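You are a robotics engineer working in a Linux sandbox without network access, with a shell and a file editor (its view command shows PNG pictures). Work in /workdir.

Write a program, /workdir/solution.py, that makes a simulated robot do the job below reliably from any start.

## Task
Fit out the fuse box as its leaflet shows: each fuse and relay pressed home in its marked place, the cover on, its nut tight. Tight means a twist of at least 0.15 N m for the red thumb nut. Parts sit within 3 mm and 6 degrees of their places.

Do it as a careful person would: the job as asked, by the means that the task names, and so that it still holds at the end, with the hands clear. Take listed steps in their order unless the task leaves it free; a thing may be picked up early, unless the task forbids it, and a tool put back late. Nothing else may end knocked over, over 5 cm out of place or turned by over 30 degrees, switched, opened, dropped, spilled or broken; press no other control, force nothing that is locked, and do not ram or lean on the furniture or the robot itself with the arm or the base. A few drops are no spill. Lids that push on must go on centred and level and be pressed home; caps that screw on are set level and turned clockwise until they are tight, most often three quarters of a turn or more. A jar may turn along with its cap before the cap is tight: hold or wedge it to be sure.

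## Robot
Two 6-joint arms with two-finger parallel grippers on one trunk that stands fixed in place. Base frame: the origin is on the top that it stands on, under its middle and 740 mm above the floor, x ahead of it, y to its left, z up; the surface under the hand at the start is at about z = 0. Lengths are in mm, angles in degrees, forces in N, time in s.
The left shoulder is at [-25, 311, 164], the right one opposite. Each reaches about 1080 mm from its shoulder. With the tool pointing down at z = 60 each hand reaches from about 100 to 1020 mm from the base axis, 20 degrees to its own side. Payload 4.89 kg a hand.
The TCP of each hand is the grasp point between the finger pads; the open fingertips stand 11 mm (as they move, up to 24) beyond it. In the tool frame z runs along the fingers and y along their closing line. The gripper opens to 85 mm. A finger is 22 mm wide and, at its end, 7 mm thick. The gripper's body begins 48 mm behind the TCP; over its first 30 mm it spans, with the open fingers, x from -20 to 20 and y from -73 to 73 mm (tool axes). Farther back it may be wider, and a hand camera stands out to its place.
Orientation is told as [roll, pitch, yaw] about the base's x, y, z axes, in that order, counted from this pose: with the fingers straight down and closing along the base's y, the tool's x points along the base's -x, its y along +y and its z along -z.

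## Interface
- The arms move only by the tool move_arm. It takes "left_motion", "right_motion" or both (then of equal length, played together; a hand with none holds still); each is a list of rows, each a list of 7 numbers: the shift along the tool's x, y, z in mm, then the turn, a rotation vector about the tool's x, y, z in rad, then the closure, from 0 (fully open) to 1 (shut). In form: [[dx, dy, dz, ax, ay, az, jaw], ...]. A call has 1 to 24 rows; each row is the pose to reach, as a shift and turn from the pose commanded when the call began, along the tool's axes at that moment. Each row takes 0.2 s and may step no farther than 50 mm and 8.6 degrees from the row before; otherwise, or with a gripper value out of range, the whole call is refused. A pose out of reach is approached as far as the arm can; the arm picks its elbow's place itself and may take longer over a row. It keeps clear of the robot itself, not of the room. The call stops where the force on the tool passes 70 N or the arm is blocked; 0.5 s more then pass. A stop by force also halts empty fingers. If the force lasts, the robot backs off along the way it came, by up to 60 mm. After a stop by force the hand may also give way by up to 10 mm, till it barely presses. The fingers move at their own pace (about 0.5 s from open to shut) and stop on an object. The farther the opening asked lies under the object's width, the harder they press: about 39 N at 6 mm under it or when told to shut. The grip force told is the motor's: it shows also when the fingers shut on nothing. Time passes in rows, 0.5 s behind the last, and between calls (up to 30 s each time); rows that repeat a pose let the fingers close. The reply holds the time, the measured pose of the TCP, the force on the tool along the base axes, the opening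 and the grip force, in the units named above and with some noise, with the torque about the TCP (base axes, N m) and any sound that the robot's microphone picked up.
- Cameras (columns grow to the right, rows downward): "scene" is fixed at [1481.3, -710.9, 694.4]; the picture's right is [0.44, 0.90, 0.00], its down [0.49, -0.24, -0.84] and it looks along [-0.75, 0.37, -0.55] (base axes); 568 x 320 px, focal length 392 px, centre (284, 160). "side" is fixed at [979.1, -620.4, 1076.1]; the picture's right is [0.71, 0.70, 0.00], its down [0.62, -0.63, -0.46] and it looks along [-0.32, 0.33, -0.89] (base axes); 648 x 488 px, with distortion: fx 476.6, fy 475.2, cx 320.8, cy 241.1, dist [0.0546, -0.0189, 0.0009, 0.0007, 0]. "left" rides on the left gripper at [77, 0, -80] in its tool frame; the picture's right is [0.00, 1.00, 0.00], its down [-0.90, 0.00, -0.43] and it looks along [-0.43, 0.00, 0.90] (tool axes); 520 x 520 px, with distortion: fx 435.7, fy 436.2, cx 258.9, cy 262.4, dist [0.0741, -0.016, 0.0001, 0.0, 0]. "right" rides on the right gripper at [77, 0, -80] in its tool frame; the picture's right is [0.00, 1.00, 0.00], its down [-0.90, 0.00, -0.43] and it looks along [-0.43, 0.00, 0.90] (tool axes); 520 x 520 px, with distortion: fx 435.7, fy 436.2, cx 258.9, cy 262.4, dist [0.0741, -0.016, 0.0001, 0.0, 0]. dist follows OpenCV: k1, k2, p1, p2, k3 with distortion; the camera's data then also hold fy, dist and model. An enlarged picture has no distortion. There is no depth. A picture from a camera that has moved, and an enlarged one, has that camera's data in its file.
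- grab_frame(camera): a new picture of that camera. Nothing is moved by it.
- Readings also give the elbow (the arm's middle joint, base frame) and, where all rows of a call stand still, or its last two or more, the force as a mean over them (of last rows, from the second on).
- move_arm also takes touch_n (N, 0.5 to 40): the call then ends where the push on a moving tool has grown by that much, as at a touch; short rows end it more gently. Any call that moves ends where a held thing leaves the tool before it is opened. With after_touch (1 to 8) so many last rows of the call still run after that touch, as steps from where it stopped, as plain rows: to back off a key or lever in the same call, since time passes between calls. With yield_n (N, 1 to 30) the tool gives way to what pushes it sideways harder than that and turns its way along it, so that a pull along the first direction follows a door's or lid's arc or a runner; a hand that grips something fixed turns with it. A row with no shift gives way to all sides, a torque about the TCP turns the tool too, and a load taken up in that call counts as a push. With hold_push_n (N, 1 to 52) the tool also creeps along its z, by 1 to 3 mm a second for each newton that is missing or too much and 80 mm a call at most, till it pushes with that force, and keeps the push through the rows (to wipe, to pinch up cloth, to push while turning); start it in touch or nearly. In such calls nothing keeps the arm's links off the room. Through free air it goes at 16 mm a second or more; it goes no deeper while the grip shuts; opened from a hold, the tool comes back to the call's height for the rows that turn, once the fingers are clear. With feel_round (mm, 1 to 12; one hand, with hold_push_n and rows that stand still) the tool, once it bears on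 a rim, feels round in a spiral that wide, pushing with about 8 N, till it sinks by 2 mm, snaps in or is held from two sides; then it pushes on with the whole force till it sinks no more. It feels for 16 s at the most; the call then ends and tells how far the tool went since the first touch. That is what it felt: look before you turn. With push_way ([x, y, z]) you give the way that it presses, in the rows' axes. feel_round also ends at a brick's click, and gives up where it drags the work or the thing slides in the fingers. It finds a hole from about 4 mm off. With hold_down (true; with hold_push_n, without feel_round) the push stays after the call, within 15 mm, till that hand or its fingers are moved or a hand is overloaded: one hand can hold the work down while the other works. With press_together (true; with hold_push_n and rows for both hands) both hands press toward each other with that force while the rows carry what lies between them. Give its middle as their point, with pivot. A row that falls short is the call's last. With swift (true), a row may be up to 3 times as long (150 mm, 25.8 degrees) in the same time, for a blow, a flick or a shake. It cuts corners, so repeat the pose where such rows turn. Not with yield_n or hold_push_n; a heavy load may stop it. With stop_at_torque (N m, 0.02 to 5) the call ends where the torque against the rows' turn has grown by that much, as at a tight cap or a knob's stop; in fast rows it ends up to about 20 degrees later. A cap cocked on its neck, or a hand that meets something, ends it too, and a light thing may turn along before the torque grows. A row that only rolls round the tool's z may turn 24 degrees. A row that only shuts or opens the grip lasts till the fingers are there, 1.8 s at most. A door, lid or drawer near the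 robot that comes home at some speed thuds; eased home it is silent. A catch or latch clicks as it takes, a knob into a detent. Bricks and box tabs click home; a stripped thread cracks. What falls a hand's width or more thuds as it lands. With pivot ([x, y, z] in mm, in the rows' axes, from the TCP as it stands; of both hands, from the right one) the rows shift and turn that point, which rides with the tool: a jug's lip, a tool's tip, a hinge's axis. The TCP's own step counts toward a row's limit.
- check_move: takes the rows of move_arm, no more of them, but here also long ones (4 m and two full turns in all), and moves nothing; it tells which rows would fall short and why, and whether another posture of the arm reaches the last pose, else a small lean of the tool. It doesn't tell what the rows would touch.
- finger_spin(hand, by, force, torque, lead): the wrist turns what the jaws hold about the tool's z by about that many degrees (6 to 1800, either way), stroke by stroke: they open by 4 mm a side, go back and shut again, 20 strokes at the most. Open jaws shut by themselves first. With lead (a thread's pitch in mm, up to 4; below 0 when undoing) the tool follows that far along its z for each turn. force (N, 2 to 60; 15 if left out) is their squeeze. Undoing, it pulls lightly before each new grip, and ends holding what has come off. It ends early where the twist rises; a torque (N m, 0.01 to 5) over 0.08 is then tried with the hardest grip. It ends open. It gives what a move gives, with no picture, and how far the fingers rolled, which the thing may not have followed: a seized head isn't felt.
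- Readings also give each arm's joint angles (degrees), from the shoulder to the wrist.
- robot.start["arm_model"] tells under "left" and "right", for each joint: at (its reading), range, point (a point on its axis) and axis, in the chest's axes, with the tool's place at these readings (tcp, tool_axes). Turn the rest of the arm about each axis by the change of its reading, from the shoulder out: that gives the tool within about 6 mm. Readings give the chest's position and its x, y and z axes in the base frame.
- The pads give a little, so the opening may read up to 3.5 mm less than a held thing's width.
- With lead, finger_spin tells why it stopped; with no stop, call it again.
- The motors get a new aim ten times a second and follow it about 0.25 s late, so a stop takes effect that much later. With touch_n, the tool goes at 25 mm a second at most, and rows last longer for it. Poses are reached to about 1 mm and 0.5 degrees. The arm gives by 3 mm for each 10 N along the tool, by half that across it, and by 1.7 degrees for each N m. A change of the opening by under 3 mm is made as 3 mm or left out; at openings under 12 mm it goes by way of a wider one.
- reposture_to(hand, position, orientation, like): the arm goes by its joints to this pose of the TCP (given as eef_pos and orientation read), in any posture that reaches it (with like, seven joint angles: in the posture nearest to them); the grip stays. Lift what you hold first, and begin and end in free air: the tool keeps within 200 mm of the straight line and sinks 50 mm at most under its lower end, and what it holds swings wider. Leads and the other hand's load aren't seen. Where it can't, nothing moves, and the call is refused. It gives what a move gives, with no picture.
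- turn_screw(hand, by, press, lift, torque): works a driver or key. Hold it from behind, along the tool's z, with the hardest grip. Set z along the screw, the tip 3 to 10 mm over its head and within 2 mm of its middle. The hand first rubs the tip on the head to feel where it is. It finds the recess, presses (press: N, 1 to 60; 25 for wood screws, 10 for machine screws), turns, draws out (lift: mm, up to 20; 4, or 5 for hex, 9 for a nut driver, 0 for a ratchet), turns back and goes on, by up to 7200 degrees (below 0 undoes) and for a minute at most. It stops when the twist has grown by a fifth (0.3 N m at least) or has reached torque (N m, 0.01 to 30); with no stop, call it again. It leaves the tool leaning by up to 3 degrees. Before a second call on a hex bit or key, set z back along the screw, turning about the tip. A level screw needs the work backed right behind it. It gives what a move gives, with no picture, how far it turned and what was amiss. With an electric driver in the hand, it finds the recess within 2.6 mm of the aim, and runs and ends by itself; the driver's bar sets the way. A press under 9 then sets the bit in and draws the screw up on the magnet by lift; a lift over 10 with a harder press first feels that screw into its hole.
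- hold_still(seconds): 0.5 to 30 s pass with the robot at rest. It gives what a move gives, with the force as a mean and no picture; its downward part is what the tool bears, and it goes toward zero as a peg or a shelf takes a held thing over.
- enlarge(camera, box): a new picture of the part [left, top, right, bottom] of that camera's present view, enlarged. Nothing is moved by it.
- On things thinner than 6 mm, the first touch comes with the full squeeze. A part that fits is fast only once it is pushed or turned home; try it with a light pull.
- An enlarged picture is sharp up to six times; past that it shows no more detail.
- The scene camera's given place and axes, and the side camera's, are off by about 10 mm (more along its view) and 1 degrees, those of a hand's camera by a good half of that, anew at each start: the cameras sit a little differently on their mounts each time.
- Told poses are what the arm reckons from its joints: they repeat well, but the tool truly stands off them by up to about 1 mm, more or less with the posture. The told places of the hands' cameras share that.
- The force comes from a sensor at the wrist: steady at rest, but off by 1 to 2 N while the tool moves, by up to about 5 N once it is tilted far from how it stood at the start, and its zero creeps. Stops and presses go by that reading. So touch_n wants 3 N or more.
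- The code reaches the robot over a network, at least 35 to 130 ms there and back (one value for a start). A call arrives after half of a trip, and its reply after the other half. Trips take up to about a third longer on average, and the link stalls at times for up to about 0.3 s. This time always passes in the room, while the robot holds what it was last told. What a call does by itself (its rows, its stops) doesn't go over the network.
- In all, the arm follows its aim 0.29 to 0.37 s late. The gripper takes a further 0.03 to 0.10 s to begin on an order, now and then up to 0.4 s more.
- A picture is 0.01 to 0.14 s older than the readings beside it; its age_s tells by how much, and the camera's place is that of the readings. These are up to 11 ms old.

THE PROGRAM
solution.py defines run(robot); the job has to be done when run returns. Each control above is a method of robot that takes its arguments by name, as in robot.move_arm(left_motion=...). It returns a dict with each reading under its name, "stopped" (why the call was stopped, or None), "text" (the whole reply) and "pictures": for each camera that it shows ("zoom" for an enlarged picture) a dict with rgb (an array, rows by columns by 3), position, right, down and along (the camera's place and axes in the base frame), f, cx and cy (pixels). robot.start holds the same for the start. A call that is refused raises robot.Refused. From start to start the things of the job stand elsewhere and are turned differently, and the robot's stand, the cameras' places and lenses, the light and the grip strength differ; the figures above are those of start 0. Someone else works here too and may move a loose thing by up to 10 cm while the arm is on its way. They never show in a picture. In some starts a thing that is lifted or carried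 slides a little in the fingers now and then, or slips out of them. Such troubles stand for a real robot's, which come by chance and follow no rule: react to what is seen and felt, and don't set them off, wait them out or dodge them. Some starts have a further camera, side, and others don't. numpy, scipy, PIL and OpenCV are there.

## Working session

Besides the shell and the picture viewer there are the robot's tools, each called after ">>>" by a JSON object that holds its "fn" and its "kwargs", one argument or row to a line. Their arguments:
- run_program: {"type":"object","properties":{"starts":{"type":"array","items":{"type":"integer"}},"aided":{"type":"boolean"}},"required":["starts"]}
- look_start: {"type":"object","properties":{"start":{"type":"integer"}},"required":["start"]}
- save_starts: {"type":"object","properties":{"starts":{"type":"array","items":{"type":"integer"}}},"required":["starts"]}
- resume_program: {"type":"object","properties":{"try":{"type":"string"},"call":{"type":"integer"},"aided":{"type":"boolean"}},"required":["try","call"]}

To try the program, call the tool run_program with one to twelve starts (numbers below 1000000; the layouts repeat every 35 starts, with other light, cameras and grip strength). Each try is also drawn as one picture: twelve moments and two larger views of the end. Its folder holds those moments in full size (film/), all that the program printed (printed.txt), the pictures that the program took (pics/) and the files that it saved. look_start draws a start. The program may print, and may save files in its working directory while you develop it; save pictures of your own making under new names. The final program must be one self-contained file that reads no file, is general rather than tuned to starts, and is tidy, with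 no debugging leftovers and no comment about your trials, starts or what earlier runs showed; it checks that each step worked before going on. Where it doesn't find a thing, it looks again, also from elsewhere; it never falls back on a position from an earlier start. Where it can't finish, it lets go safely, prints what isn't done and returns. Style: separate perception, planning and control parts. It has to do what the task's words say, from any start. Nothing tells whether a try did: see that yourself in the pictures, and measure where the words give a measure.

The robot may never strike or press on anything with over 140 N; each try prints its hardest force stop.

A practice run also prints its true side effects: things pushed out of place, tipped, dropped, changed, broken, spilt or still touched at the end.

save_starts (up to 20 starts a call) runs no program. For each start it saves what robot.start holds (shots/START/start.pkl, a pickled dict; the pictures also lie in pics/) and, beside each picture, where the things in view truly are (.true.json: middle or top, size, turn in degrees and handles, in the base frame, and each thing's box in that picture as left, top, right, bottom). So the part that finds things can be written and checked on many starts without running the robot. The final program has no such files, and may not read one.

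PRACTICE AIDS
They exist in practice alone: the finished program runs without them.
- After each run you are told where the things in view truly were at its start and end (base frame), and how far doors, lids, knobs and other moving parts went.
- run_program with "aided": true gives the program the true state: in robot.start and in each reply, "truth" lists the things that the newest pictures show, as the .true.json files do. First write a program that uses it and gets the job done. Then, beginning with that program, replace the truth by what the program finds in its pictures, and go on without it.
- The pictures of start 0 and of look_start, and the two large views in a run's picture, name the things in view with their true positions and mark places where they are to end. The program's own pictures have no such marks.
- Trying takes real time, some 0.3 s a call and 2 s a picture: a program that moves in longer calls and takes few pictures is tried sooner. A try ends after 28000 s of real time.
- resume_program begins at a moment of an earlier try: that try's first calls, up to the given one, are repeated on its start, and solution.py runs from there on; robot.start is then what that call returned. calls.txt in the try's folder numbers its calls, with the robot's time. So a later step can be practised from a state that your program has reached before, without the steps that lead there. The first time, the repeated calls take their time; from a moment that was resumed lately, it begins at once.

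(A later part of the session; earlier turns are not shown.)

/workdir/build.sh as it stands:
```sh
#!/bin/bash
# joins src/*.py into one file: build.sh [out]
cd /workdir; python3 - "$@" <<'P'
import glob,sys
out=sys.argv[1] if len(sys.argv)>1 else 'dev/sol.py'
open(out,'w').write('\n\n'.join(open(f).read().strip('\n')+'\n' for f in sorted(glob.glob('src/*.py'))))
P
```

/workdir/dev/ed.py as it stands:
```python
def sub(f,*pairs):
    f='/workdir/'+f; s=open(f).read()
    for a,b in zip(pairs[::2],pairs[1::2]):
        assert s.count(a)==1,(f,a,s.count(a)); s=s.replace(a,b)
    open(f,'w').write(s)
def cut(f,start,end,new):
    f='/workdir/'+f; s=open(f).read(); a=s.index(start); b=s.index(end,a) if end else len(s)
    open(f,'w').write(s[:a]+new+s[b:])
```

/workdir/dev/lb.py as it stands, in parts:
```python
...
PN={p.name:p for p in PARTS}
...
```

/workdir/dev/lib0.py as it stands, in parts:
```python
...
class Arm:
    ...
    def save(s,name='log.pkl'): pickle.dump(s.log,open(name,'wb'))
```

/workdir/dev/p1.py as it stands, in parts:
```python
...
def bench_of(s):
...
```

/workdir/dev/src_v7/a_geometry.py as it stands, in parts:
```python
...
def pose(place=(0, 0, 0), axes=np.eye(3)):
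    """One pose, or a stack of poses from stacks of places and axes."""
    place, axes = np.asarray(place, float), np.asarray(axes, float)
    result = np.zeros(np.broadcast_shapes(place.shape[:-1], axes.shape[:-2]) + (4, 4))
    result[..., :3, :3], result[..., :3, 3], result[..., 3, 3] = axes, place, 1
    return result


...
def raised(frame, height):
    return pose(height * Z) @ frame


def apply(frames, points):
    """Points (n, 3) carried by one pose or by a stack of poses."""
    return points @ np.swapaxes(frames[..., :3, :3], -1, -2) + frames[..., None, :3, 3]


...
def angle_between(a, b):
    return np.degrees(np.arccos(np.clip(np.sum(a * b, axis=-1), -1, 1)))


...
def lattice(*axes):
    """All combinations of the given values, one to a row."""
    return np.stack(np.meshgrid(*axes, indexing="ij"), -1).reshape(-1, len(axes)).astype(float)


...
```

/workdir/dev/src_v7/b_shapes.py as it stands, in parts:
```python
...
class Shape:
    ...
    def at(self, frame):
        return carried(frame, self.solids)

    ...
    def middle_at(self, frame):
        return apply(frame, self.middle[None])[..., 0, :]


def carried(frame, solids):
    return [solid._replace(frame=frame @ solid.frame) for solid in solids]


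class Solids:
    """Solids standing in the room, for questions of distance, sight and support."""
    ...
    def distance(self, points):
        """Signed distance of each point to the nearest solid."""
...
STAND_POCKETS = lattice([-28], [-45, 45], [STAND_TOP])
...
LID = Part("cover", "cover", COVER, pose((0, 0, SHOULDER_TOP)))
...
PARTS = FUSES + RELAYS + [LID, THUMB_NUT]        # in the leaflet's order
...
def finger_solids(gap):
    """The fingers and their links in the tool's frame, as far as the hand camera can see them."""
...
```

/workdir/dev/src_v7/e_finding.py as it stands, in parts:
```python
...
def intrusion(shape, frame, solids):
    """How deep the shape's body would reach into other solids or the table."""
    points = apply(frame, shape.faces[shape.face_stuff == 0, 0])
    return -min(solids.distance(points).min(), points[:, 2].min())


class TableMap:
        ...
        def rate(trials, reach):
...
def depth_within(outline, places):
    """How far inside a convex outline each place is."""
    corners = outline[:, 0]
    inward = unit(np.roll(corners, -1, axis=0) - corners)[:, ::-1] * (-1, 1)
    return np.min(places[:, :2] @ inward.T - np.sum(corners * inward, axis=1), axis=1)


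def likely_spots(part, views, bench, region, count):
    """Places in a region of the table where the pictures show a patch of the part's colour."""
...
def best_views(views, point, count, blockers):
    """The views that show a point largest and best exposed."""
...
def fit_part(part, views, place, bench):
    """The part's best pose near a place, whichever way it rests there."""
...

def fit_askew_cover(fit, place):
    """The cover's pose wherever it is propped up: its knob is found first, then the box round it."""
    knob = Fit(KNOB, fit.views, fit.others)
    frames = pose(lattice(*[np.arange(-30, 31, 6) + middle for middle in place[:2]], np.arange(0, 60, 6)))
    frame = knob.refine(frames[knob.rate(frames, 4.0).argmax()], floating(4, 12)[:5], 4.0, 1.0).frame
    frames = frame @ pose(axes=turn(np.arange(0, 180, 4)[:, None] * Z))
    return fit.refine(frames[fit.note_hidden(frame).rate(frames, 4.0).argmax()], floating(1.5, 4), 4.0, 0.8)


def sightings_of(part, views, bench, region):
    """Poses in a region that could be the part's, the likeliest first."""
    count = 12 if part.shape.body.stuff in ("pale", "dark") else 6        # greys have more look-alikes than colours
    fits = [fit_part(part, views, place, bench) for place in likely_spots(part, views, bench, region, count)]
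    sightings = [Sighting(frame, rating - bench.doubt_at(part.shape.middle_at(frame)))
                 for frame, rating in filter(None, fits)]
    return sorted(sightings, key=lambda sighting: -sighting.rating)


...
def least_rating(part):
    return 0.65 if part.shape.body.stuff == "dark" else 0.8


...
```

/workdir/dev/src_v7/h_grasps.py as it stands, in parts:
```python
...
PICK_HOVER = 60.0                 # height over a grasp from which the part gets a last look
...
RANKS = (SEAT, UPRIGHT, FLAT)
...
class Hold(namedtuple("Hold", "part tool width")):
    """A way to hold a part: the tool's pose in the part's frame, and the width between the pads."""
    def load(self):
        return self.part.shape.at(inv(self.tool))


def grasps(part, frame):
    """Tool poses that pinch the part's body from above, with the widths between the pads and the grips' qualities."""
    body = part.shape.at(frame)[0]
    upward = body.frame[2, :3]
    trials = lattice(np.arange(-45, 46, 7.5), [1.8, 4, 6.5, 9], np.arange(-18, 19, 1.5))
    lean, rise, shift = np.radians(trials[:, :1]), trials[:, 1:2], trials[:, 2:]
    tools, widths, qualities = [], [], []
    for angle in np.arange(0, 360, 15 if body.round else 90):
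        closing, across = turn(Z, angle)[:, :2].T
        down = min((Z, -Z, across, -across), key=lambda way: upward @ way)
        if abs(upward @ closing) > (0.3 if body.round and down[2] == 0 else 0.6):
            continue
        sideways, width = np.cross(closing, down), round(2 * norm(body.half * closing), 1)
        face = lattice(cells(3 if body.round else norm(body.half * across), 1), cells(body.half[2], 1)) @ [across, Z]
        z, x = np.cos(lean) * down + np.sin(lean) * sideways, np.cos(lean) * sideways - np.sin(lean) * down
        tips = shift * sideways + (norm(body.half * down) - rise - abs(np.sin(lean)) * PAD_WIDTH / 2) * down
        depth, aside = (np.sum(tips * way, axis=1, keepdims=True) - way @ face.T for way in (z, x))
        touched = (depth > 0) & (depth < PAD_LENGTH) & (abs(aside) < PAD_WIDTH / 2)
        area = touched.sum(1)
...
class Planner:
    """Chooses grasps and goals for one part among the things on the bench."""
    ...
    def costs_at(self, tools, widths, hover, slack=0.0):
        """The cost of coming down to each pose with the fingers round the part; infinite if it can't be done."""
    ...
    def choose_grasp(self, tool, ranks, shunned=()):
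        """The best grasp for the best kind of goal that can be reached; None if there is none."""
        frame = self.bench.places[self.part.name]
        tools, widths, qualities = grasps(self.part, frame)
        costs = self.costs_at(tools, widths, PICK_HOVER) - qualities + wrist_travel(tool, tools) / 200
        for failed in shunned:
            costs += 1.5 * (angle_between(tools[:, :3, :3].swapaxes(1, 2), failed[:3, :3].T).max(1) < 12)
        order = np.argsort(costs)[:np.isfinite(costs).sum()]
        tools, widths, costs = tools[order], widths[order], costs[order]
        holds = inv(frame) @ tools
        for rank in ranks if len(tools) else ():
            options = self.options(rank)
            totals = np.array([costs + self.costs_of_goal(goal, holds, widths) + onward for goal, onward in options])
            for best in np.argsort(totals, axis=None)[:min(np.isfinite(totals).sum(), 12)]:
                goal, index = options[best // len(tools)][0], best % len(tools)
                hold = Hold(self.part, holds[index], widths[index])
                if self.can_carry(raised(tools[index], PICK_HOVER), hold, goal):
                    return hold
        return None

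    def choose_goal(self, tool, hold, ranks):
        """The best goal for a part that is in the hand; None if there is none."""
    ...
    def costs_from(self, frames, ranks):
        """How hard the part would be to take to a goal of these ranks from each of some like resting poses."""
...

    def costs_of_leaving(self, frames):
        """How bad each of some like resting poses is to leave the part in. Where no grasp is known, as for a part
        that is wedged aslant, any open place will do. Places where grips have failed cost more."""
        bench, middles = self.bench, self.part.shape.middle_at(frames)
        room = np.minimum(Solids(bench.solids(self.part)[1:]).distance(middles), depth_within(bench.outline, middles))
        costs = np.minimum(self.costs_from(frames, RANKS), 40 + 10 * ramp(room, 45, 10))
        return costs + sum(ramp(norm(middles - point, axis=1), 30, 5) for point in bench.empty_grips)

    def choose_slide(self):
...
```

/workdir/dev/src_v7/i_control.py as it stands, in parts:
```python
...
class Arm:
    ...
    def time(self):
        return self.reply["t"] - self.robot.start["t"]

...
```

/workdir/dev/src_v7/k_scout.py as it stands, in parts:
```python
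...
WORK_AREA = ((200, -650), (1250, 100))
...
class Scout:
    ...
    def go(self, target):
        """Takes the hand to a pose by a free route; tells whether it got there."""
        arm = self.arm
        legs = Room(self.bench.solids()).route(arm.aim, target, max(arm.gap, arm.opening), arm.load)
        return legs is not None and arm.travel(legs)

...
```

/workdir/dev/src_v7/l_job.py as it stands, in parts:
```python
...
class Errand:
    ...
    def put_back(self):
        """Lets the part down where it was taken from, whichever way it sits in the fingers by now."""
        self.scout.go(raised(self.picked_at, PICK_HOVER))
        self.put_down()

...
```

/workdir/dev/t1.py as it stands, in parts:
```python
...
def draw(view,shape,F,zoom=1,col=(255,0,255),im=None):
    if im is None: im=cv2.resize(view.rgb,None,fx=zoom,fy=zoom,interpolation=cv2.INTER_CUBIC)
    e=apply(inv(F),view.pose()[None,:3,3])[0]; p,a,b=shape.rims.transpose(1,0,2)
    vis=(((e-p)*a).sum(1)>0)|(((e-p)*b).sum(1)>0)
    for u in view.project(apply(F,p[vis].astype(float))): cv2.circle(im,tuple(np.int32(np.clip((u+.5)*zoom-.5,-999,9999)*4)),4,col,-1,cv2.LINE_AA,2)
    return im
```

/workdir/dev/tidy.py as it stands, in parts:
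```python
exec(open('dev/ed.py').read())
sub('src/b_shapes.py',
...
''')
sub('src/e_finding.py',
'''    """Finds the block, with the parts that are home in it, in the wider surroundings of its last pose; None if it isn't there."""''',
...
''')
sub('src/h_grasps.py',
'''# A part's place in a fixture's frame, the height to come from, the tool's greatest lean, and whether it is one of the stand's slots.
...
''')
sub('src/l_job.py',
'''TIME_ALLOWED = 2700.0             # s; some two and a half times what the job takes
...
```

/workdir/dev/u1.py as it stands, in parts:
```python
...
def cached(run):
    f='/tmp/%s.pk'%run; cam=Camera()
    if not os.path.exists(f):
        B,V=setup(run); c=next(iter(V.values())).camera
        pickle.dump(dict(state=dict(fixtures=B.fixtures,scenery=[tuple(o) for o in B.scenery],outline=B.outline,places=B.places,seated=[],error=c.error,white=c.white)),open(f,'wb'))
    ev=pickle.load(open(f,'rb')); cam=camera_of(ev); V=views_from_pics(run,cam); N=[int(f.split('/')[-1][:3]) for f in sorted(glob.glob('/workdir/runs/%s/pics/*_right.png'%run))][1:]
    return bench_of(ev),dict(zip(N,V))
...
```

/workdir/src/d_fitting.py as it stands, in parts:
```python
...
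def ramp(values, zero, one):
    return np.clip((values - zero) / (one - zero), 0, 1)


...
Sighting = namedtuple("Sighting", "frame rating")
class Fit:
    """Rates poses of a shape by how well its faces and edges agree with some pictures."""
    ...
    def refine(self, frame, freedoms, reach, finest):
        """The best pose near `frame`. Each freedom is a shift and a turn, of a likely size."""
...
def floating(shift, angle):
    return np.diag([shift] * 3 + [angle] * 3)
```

View /workdir/v/t.png

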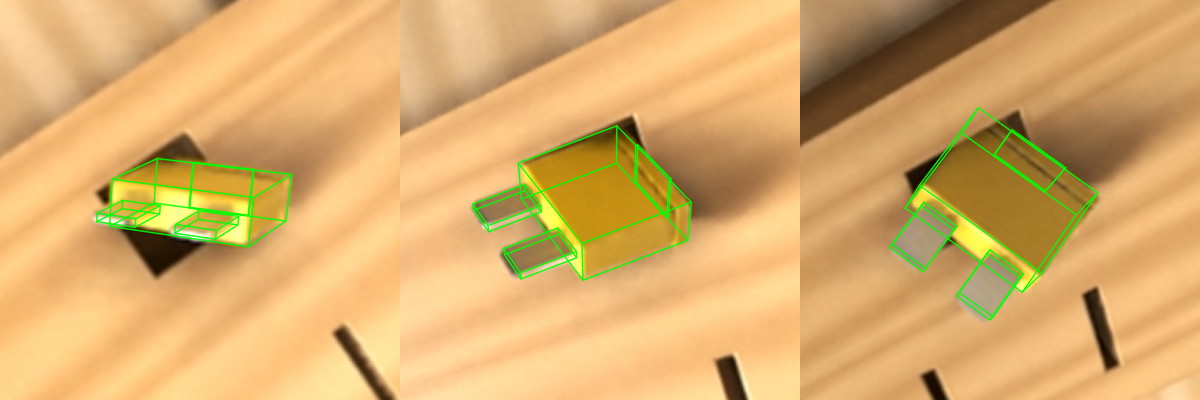

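```bash
cd /workdir && python3 - <<'E'
exec(open('dev/ed.py').read())
sub('src/e_finding.py','''def fit_askew_cover(fit, place):''','''def fit_any_way(part, views, place, bench):
    """The pose of a part that is propped up steeply, or stuck in one of the stand's pockets."""
    def is_possible(frame):
        points = apply(frame, part.shape.faces[:, 0])
        offsets = apply(inv(bench.fixtures["stand"]), points)[:, None, :2] - STAND_POCKETS[:, :2]
        pocketed = abs(offsets).max(-1).min(1) < 14
        clear = np.all((solids.distance(points) > -3) | pocketed) and points[:, 2].min() > -3
        return clear and intrusion(part.shape, frame, solids) > -3

    others = bench.solids()[1:]
    solids = Solids(others)
    views = best_views(views, place, 4, solids)
    if len(views) < 2:
        return None
    fit, axes, rough = Fit(part.shape, views, others), Rotation.random(600, random_state=0).as_matrix(), []
    for middle in place + lattice([-4, 4], [-4, 4], [-10, -3, 4]):
        frames = pose(middle - axes @ part.shape.middle, axes)
        ratings = fit.rate(frames, 4.0)
        rough += [Sighting(frames[index], ratings[index]) for index in np.argsort(-ratings)[:2]]
    rough.sort(key=lambda sighting: -sighting.rating)
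    fine = [fit.refine(frame, floating(3, 10), 3.0, 0.8) for frame, rating in rough[:8] if rating > 0.5]
    return max((sighting for sighting in fine if is_possible(sighting.frame)),
               key=lambda sighting: sighting.rating, default=None)


def fit_askew_cover(fit, place):''',
'''    fits = [fit_part(part, views, place, bench) for place in likely_spots(part, views, bench, region, count)]
''','''    spots = likely_spots(part, views, bench, region, count)
    fits = [fit_part(part, views, place, bench) for place in spots]
    if part is not LID and not any(fit and fit.rating > least_rating(part) for fit in fits):
        fits += [fit_any_way(part, views, place, bench) for place in spots[:count // 3]]
''')
sub('src/h_grasps.py','''def grasps(part, frame):''','''def is_askew(part, frame):
    """Whether a small part is far from any attitude in which it could rest on a flat top."""
    upward = abs(frame[2, :3])
    return part is not LID and max(upward.max(), norm(upward[:2]) * part.shape.body.round) < 0.9


def grasps(part, frame):''',
'''    trials = lattice(np.arange(-45, 46, 7.5), [1.8, 4, 6.5, 9], np.arange(-18, 19, 1.5))
''','''    rises = [1.8, 4, 6.5, 9] + [12, 15] * is_askew(part, frame).real
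    trials = lattice(np.arange(-45, 46, 7.5), rises, np.arange(-18, 19, 1.5))
'''.replace("[1.8, 4, 6.5, 9] + [12, 15] * is_askew(part, frame).real","[1.8, 4, 6.5, 9] + ([12, 15] if is_askew(part, frame) else [])"),
'''        if abs(upward @ closing) > (0.3 if body.round and down[2] == 0 else 0.6):''','''        if abs(upward @ closing) > (0.3 if body.round and down[2] == 0 else 0.72 if len(rises) > 4 else 0.6):'''.replace("0.72 if len(rises) > 4 else 0.6","0.72"),
'''        """The best grasp for the best kind of goal that can be reached; None if there is none."""
        frame = self''','''        """The best grasp for the best kind of goal that can be reached; None if there is none.
        For a part that is stuck askew, a grasp that merely lifts it out will do."""
        frame = self''',
'''                    return hold
        return None
''','''                    return hold
        return Hold(self.part, holds[0], widths[0]) if len(tools) and is_askew(self.part, frame) else None
''',
'''    def costs_of_leaving(self, frames):''','''    def space_round(self, points):
        """How far points are from other things and from the table's edge."""
        others = Solids(self.bench.solids(self.part)[1:])
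        return np.minimum(others.distance(points), depth_within(self.bench.outline, points))

    def choose_clearing(self, tool, hold):
        """The tool's pose shifted to a wide open place on the table nearby, if there is one."""
        shifts = lattice(*[np.arange(-240, 241, 15)] * 2, [0])
        tools = pose(shifts) @ tool
        costs = (self.costs_at(tools, np.full(len(tools), hold.width), PICK_HOVER) + norm(shifts, axis=1) / 200
                 + 6 * ramp(self.space_round(tools[:, :3, 3] * (1, 1, 0)), 70, 10))
        return tools[costs.argmin()] if np.isfinite(costs.min()) else tool

    def costs_of_leaving(self, frames):''',
'''        bench, middles = self.bench, self.part.shape.middle_at(frames)
        room = np.minimum(Solids(bench.solids(self.part)[1:]).distance(middles), depth_within(bench.outline, middles))
        costs = np.minimum(self.costs_from(frames, RANKS), 40 + 10 * ramp(room, 45, 10))
        return costs + sum(ramp(norm(middles - point, axis=1), 30, 5) for point in bench.empty_grips)
''','''        middles = self.part.shape.middle_at(frames)
        costs = np.minimum(self.costs_from(frames, RANKS), 40 + 10 * ramp(self.space_round(middles), 45, 10))
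        return costs + sum(ramp(norm(middles - point, axis=1), 30, 5) for point in self.bench.empty_grips)
''')
sub('src/l_job.py','''        """Lets the part down where it was taken from, whichever way it sits in the fingers by now."""
        self.scout.go(raised(self.picked_at, PICK_HOVER))
''','''        """Lets the part down where it was taken from or, if it was stuck askew there, on the open table."""
        tool, hold = self.picked_at, self.arm.hold
        if is_askew(self.part, tool @ inv(hold.tool)):
            tool = Planner(self.bench, self.part).choose_clearing(tool, hold)
        self.scout.go(raised(tool, PICK_HOVER))
''')
E
cat > dev/x2.py <<'E'
__name__='x'
exec(open('/workdir/dev/u1.py').read())
run='038_start12'; B,V=cached(run); p=PN['yellow fuse']; B.places.pop(p.name,None); c=np.array([574,-323.]); N=sorted(V)
if sys.argv[1]=='a':
  for vs,reg in (([V[n] for n in (57,59,62)],(c-60,c+60)),([V[n] for n in (64,66)],(c-170,c+170)),([V[n] for n in N if 69<=n<=87],WORK_AREA)):
    t=time.time(); R=sightings_of(p,vs,B,reg); print([(round(float(s.rating),2),p.shape.middle_at(s.frame),s.frame[2,:3]) for s in R[:3]],'%.1fs'%(time.time()-t))
    if R and R[0].rating>0.6:
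        B.places[p.name]=fr=R[0].frame; P=Planner(B,p); h=P.choose_grasp(vs[-1].tool,RANKS)
        if h:
            T=fr@h.tool; print('  grasp',h.width,'lean',angle_between(T[:3,2],-Z),T[:3,3],'tip',apply(T,np.array([[0,0,23.]])),'goal',P.choose_goal(raised(T,15),h,RANKS),'clearing',P.choose_clearing(T,h)[:3,3],'%.1fs'%(time.time()-t))
            if len(vs)==3: save([draw(v,[(p.shape.at(fr),(0,255,0)),(carried(T,finger_solids(h.width)[::4]),(255,0,0))],p.shape.middle_at(fr),90,400) for v in vs],3)
        else: print('  no grasp')
        B.places.pop(p.name)
else:   # false alarms: each part sought with its true self masked out of the region
  S=[V[n] for n in N[:9]]
  for q in PARTS:
    if q is LID: continue
    B2=bench_of(pickle.load(open('/tmp/%s.pk'%run,'rb'))); true=B2.places.get(q.name); t=time.time()
    spots=likely_spots(q,S,B2,WORK_AREA,6); spots=[s for s in spots if true is None or norm(s[:2]-true[:2,3])>30][:3]
    print(q.name,[(round(float(s.rating),2),np.int32(q.shape.middle_at(s.frame))) for s in [fit_any_way(q,S,x,B2) for x in spots] if s],'%.1fs'%(time.time()-t))
E
(python3 dev/x2.py a > /tmp/a.txt 2>&1 & python3 dev/x2.py b >/tmp/b.txt 2>&1; wait); cat /tmp/a.txt /tmp/b.txt; sed -n 44,58p runs/038_start12/calls.txt | tr '\n' ';'
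```

```text
[(0.71, array([ 573.76, -319.03,   21.22]), array([-0.24, -0.97,  0.1 ]))] 2.5s
  no grasp
[(0.32, array([ 563.69, -390.47,   32.5 ]), array([0., 1., 0.]))] 2.2s
[(0.87, array([ 572.99, -317.76,   22.01]), array([-0.53, -0.73, -0.43]))] 7.4s
  grasp 9.2 lean 32.12025722540042 [ 587.85 -323.74   47.51] tip [[ 576.62 -318.89   28.03]] goal None clearing [ 392.85 -323.74   47.51] 8.4s
yellow fuse [] 4.7s
green fuse [] 2.6s
orange fuse [] 2.0s
red fuse [] 3.3s
blue fuse [] 2.7s
white fuse [(0.63, array([ 689, -450,   17], dtype=int32))] 6.3s
black relay [(0.52, array([ 707, -412,   41], dtype=int32)), (0.57, array([ 717, -377,   32], dtype=int32))] 9.5s
grey relay [(0.81, array([ 770, -235,   22], dtype=int32)), (0.77, array([1012, -168,   17], dtype=int32))] 11.3s
thumb nut [] 5.4s
44 96.0 s move_arm;45 100.3 s move_arm;46 102.3 s move_arm;47 102.4 s grab_frame;48 104.9 s move_arm;49 105.0 s grab_frame;50 107.4 s move_arm;51 107.5 s grab_frame;52 110.2 s move_arm;53 110.3 s grab_frame;54 112.8 s move_arm;55 113.0 s grab_frame;56 117.5 s move_arm;57 117.7 s grab_frame;58 119.9 s move_arm;
```

View /workdir/v/t.png

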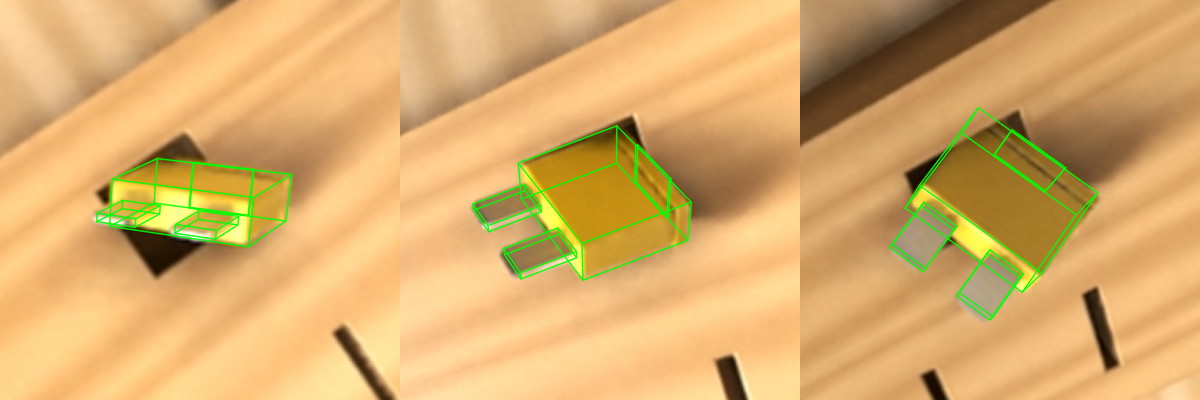

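```bash
cd /workdir && python3 - <<'E'
exec(open('dev/ed.py').read())
cut('src/e_finding.py','''    fit, axes, rough = Fit(part.shape, views, others), Rotation.random''','def fit_askew_cover','''    axes, centred = Rotation.random(1000, random_state=0).as_matrix(), pose(-part.shape.middle)
    fine = refined(pose(place + lattice([-4, 4], [-4, 4], [-10, -3, 4])[:, None], axes) @ centred)
    if fine:                      # the body looks much the same after quarter turns; only the blades tell
        turns = pose(axes=Rotation.create_group("O").as_matrix())
        fine += refined((fine[0].frame @ inv(centred) @ turns @ centred)[:, None])
    return max((sighting for sighting in fine if is_possible(sighting.frame)),
               key=lambda sighting: sighting.rating, default=None)


''')
sub('src/e_finding.py','''        return clear and intrusion(part.shape, frame, solids) > -3

''','''        return clear and intrusion(part.shape, frame, solids) > -3

    def refined(groups):
        """The best of each group of poses; the most promising of those are refined, and given best first."""
        fit = Fit(part.shape, views, others)
        ratings = np.array([fit.rate(frames, 4.0) for frames in groups])
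        promising = [index for index in np.argsort(-ratings.max(1))[:6] if ratings[index].max() > 0.5]
        fine = [fit.refine(groups[index, ratings[index].argmax()], floating(3, 10), 3.0, 0.8) for index in promising]
        return sorted(fine, key=lambda sighting: -sighting.rating)

''')
E
sed -n '/^def pose/,/^def flat/p' src/a_geometry.py | head -12
sed -i 's/for vs,reg in ((/for vs,reg in (([V[n] for n in (57,62,64)],(c-60,c+60)),([V[n] for n in (59,66,69)],(c-60,c+60)),(/' dev/x2.py
(python3 dev/x2.py a > /tmp/a.txt 2>&1 & timeout 25 python3 -u dev/x2.py b >/tmp/b.txt 2>&1; wait); cat /tmp/a.txt /tmp/b.txt
```

```text
def pose(place=(0, 0, 0), axes=np.eye(3)):
    """One pose, or a stack of poses from stacks of places and axes."""
    place, axes = np.asarray(place, float), np.asarray(axes, float)
    result = np.zeros(np.broadcast_shapes(place.shape[:-1], axes.shape[:-2]) + (4, 4))
    result[..., :3, :3], result[..., :3, 3], result[..., 3, 3] = axes, place, 1
    return result


def flat_pose(x, y, yaw, z=0.0):
[(0.9, array([ 573.35, -319.18,   23.45]), array([ 0.58,  0.58, -0.57]))] 4.5s
  grasp 9.2 lean 35.32915527793164 [ 590.91 -322.32   47.38] tip [[ 579.31 -315.81   28.62]] goal None clearing [ 410.91 -442.32   47.38] 5.6s
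[(0.92, array([ 573.55, -319.03,   22.3 ]), array([ 0.57,  0.59, -0.56])), (0.7, array([ 578.69, -315.83,   32.5 ]), array([0., 1., 0.]))] 3.4s
  grasp 9.2 lean 35.460648432760244 [ 591.6  -323.49   48.18] tip [[ 578.8  -319.73   29.45]] goal None clearing [ 396.6  -308.49   48.18] 4.6s
[(1.01, array([ 573.68, -318.92,   23.31]), array([ 0.59,  0.58, -0.56]))] 3.5s
  grasp 9.2 lean 36.41225077442747 [ 592.06 -322.54   48.03] tip [[ 579.01 -318.51   29.52]] goal None clearing [ 397.06 -307.54   48.03] 4.6s
[(0.32, array([ 563.69, -390.47,   32.5 ]), array([0., 1., 0.]))] 3.0s
[] 9.6s
yellow fuse [] 6.8s
green fuse [] 3.2s
orange fuse [] 3.3s
red fuse [] 5.5s
```

View /workdir/v/t.png

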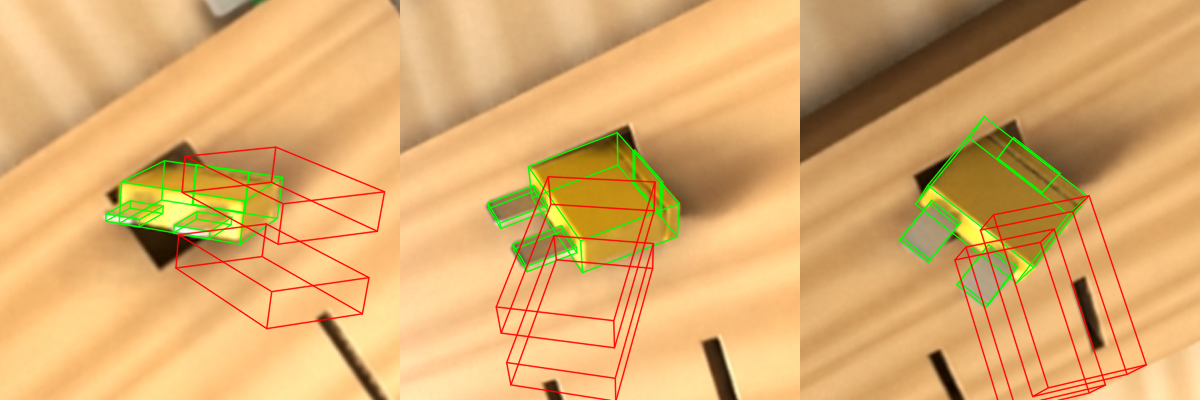

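```bash
cd /workdir && ./build.sh solution.py && python3 -c "import solution" && awk 'length>120' solution.py; cp solution.py dev/final_v5.py; diff dev/final_v4.py dev/final_v5.py; wc -l solution.py; ls runs 2>/dev/null | tail -5; ls
```

```text
987a988,1018
> def fit_any_way(part, views, place, bench):
>     """The pose of a part that is propped up steeply, or stuck in one of the stand's pockets."""
>     def is_possible(frame):
>         points = apply(frame, part.shape.faces[:, 0])
>         offsets = apply(inv(bench.fixtures["stand"]), points)[:, None, :2] - STAND_POCKETS[:, :2]
>         pocketed = abs(offsets).max(-1).min(1) < 14
>         clear = np.all((solids.distance(points) > -3) | pocketed) and points[:, 2].min() > -3
>         return clear and intrusion(part.shape, frame, solids) > -3
> 
>     def refined(groups):
>         """The best of each group of poses; the most promising of those are refined, and given best first."""
>         fit = Fit(part.shape, views, others)
>         ratings = np.array([fit.rate(frames, 4.0) for frames in groups])
>         promising = [index for index in np.argsort(-ratings.max(1))[:6] if ratings[index].max() > 0.5]
>         fine = [fit.refine(groups[index, ratings[index].argmax()], floating(3, 10), 3.0, 0.8) for index in promising]
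>         return sorted(fine, key=lambda sighting: -sighting.rating)
> 
>     others = bench.solids()[1:]
>     solids = Solids(others)
>     views = best_views(views, place, 4, solids)
>     if len(views) < 2:
>         return None
>     axes, centred = Rotation.random(1000, random_state=0).as_matrix(), pose(-part.shape.middle)
>     fine = refined(pose(place + lattice([-4, 4], [-4, 4], [-10, -3, 4])[:, None], axes) @ centred)
>     if fine:                      # the body looks much the same after quarter turns; only the blades tell
>         turns = pose(axes=Rotation.create_group("O").as_matrix())
>         fine += refined((fine[0].frame @ inv(centred) @ turns @ centred)[:, None])
>     return max((sighting for sighting in fine if is_possible(sighting.frame)),
>                key=lambda sighting: sighting.rating, default=None)
> 
> 
1000c1031,1034
<     fits = [fit_part(part, views, place, bench) for place in likely_spots(part, views, bench, region, count)]
---
>     spots = likely_spots(part, views, bench, region, count)
>     fits = [fit_part(part, views, place, bench) for place in spots]
>     if part is not LID and not any(fit and fit.rating > least_rating(part) for fit in fits):
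>         fits += [fit_any_way(part, views, place, bench) for place in spots[:count // 3]]
1291a1326,1331
> def is_askew(part, frame):
>     """Whether a small part is far from any attitude in which it could rest on a flat top."""
>     upward = abs(frame[2, :3])
>     return part is not LID and max(upward.max(), norm(upward[:2]) * part.shape.body.round) < 0.9
> 
> 
1296c1336,1337
<     trials = lattice(np.arange(-45, 46, 7.5), [1.8, 4, 6.5, 9], np.arange(-18, 19, 1.5))
---
>     rises = [1.8, 4, 6.5, 9] + ([12, 15] if is_askew(part, frame) else [])
>     trials = lattice(np.arange(-45, 46, 7.5), rises, np.arange(-18, 19, 1.5))
1302c1343
<         if abs(upward @ closing) > (0.3 if body.round and down[2] == 0 else 0.6):
---
>         if abs(upward @ closing) > (0.3 if body.round and down[2] == 0 else 0.72):
1426c1467,1468
<         """The best grasp for the best kind of goal that can be reached; None if there is none."""
---
>         """The best grasp for the best kind of goal that can be reached; None if there is none.
>         For a part that is stuck askew, a grasp that merely lifts it out will do."""
1443c1485
<         return None
---
>         return Hold(self.part, holds[0], widths[0]) if len(tools) and is_askew(self.part, frame) else None
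1471a1514,1526
>     def space_round(self, points):
>         """How far points are from other things and from the table's edge."""
>         others = Solids(self.bench.solids(self.part)[1:])
>         return np.minimum(others.distance(points), depth_within(self.bench.outline, points))
> 
>     def choose_clearing(self, tool, hold):
>         """The tool's pose shifted to a wide open place on the table nearby, if there is one."""
>         shifts = lattice(*[np.arange(-240, 241, 15)] * 2, [0])
>         tools = pose(shifts) @ tool
>         costs = (self.costs_at(tools, np.full(len(tools), hold.width), PICK_HOVER) + norm(shifts, axis=1) / 200
>                  + 6 * ramp(self.space_round(tools[:, :3, 3] * (1, 1, 0)), 70, 10))
>         return tools[costs.argmin()] if np.isfinite(costs.min()) else tool
> 
1475,1478c1530,1532
<         bench, middles = self.bench, self.part.shape.middle_at(frames)
<         room = np.minimum(Solids(bench.solids(self.part)[1:]).distance(middles), depth_within(bench.outline, middles))
<         costs = np.minimum(self.costs_from(frames, RANKS), 40 + 10 * ramp(room, 45, 10))
<         return costs + sum(ramp(norm(middles - point, axis=1), 30, 5) for point in bench.empty_grips)
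---
>         middles = self.part.shape.middle_at(frames)
>         costs = np.minimum(self.costs_from(frames, RANKS), 40 + 10 * ramp(self.space_round(middles), 45, 10))
>         return costs + sum(ramp(norm(middles - point, axis=1), 30, 5) for point in self.bench.empty_grips)
2154,2155c2208,2212
<         """Lets the part down where it was taken from, whichever way it sits in the fingers by now."""
<         self.scout.go(raised(self.picked_at, PICK_HOVER))
---
>         """Lets the part down where it was taken from or, if it was stuck askew there, on the open table."""
>         tool, hold = self.picked_at, self.arm.hold
>         if is_askew(self.part, tool @ inv(hold.tool)):
>             tool = Planner(self.bench, self.part).choose_clearing(tool, hold)
>         self.scout.go(raised(tool, PICK_HOVER))
2323 solution.py
034_start716
036_start137
036_start7004
038_start12
038_start7004
build.sh
dev
dev.sh
last.sh
mont.py
pics
runs
shots
solution.py
src
start0
survey.py
survey.txt
tile.py
v
```

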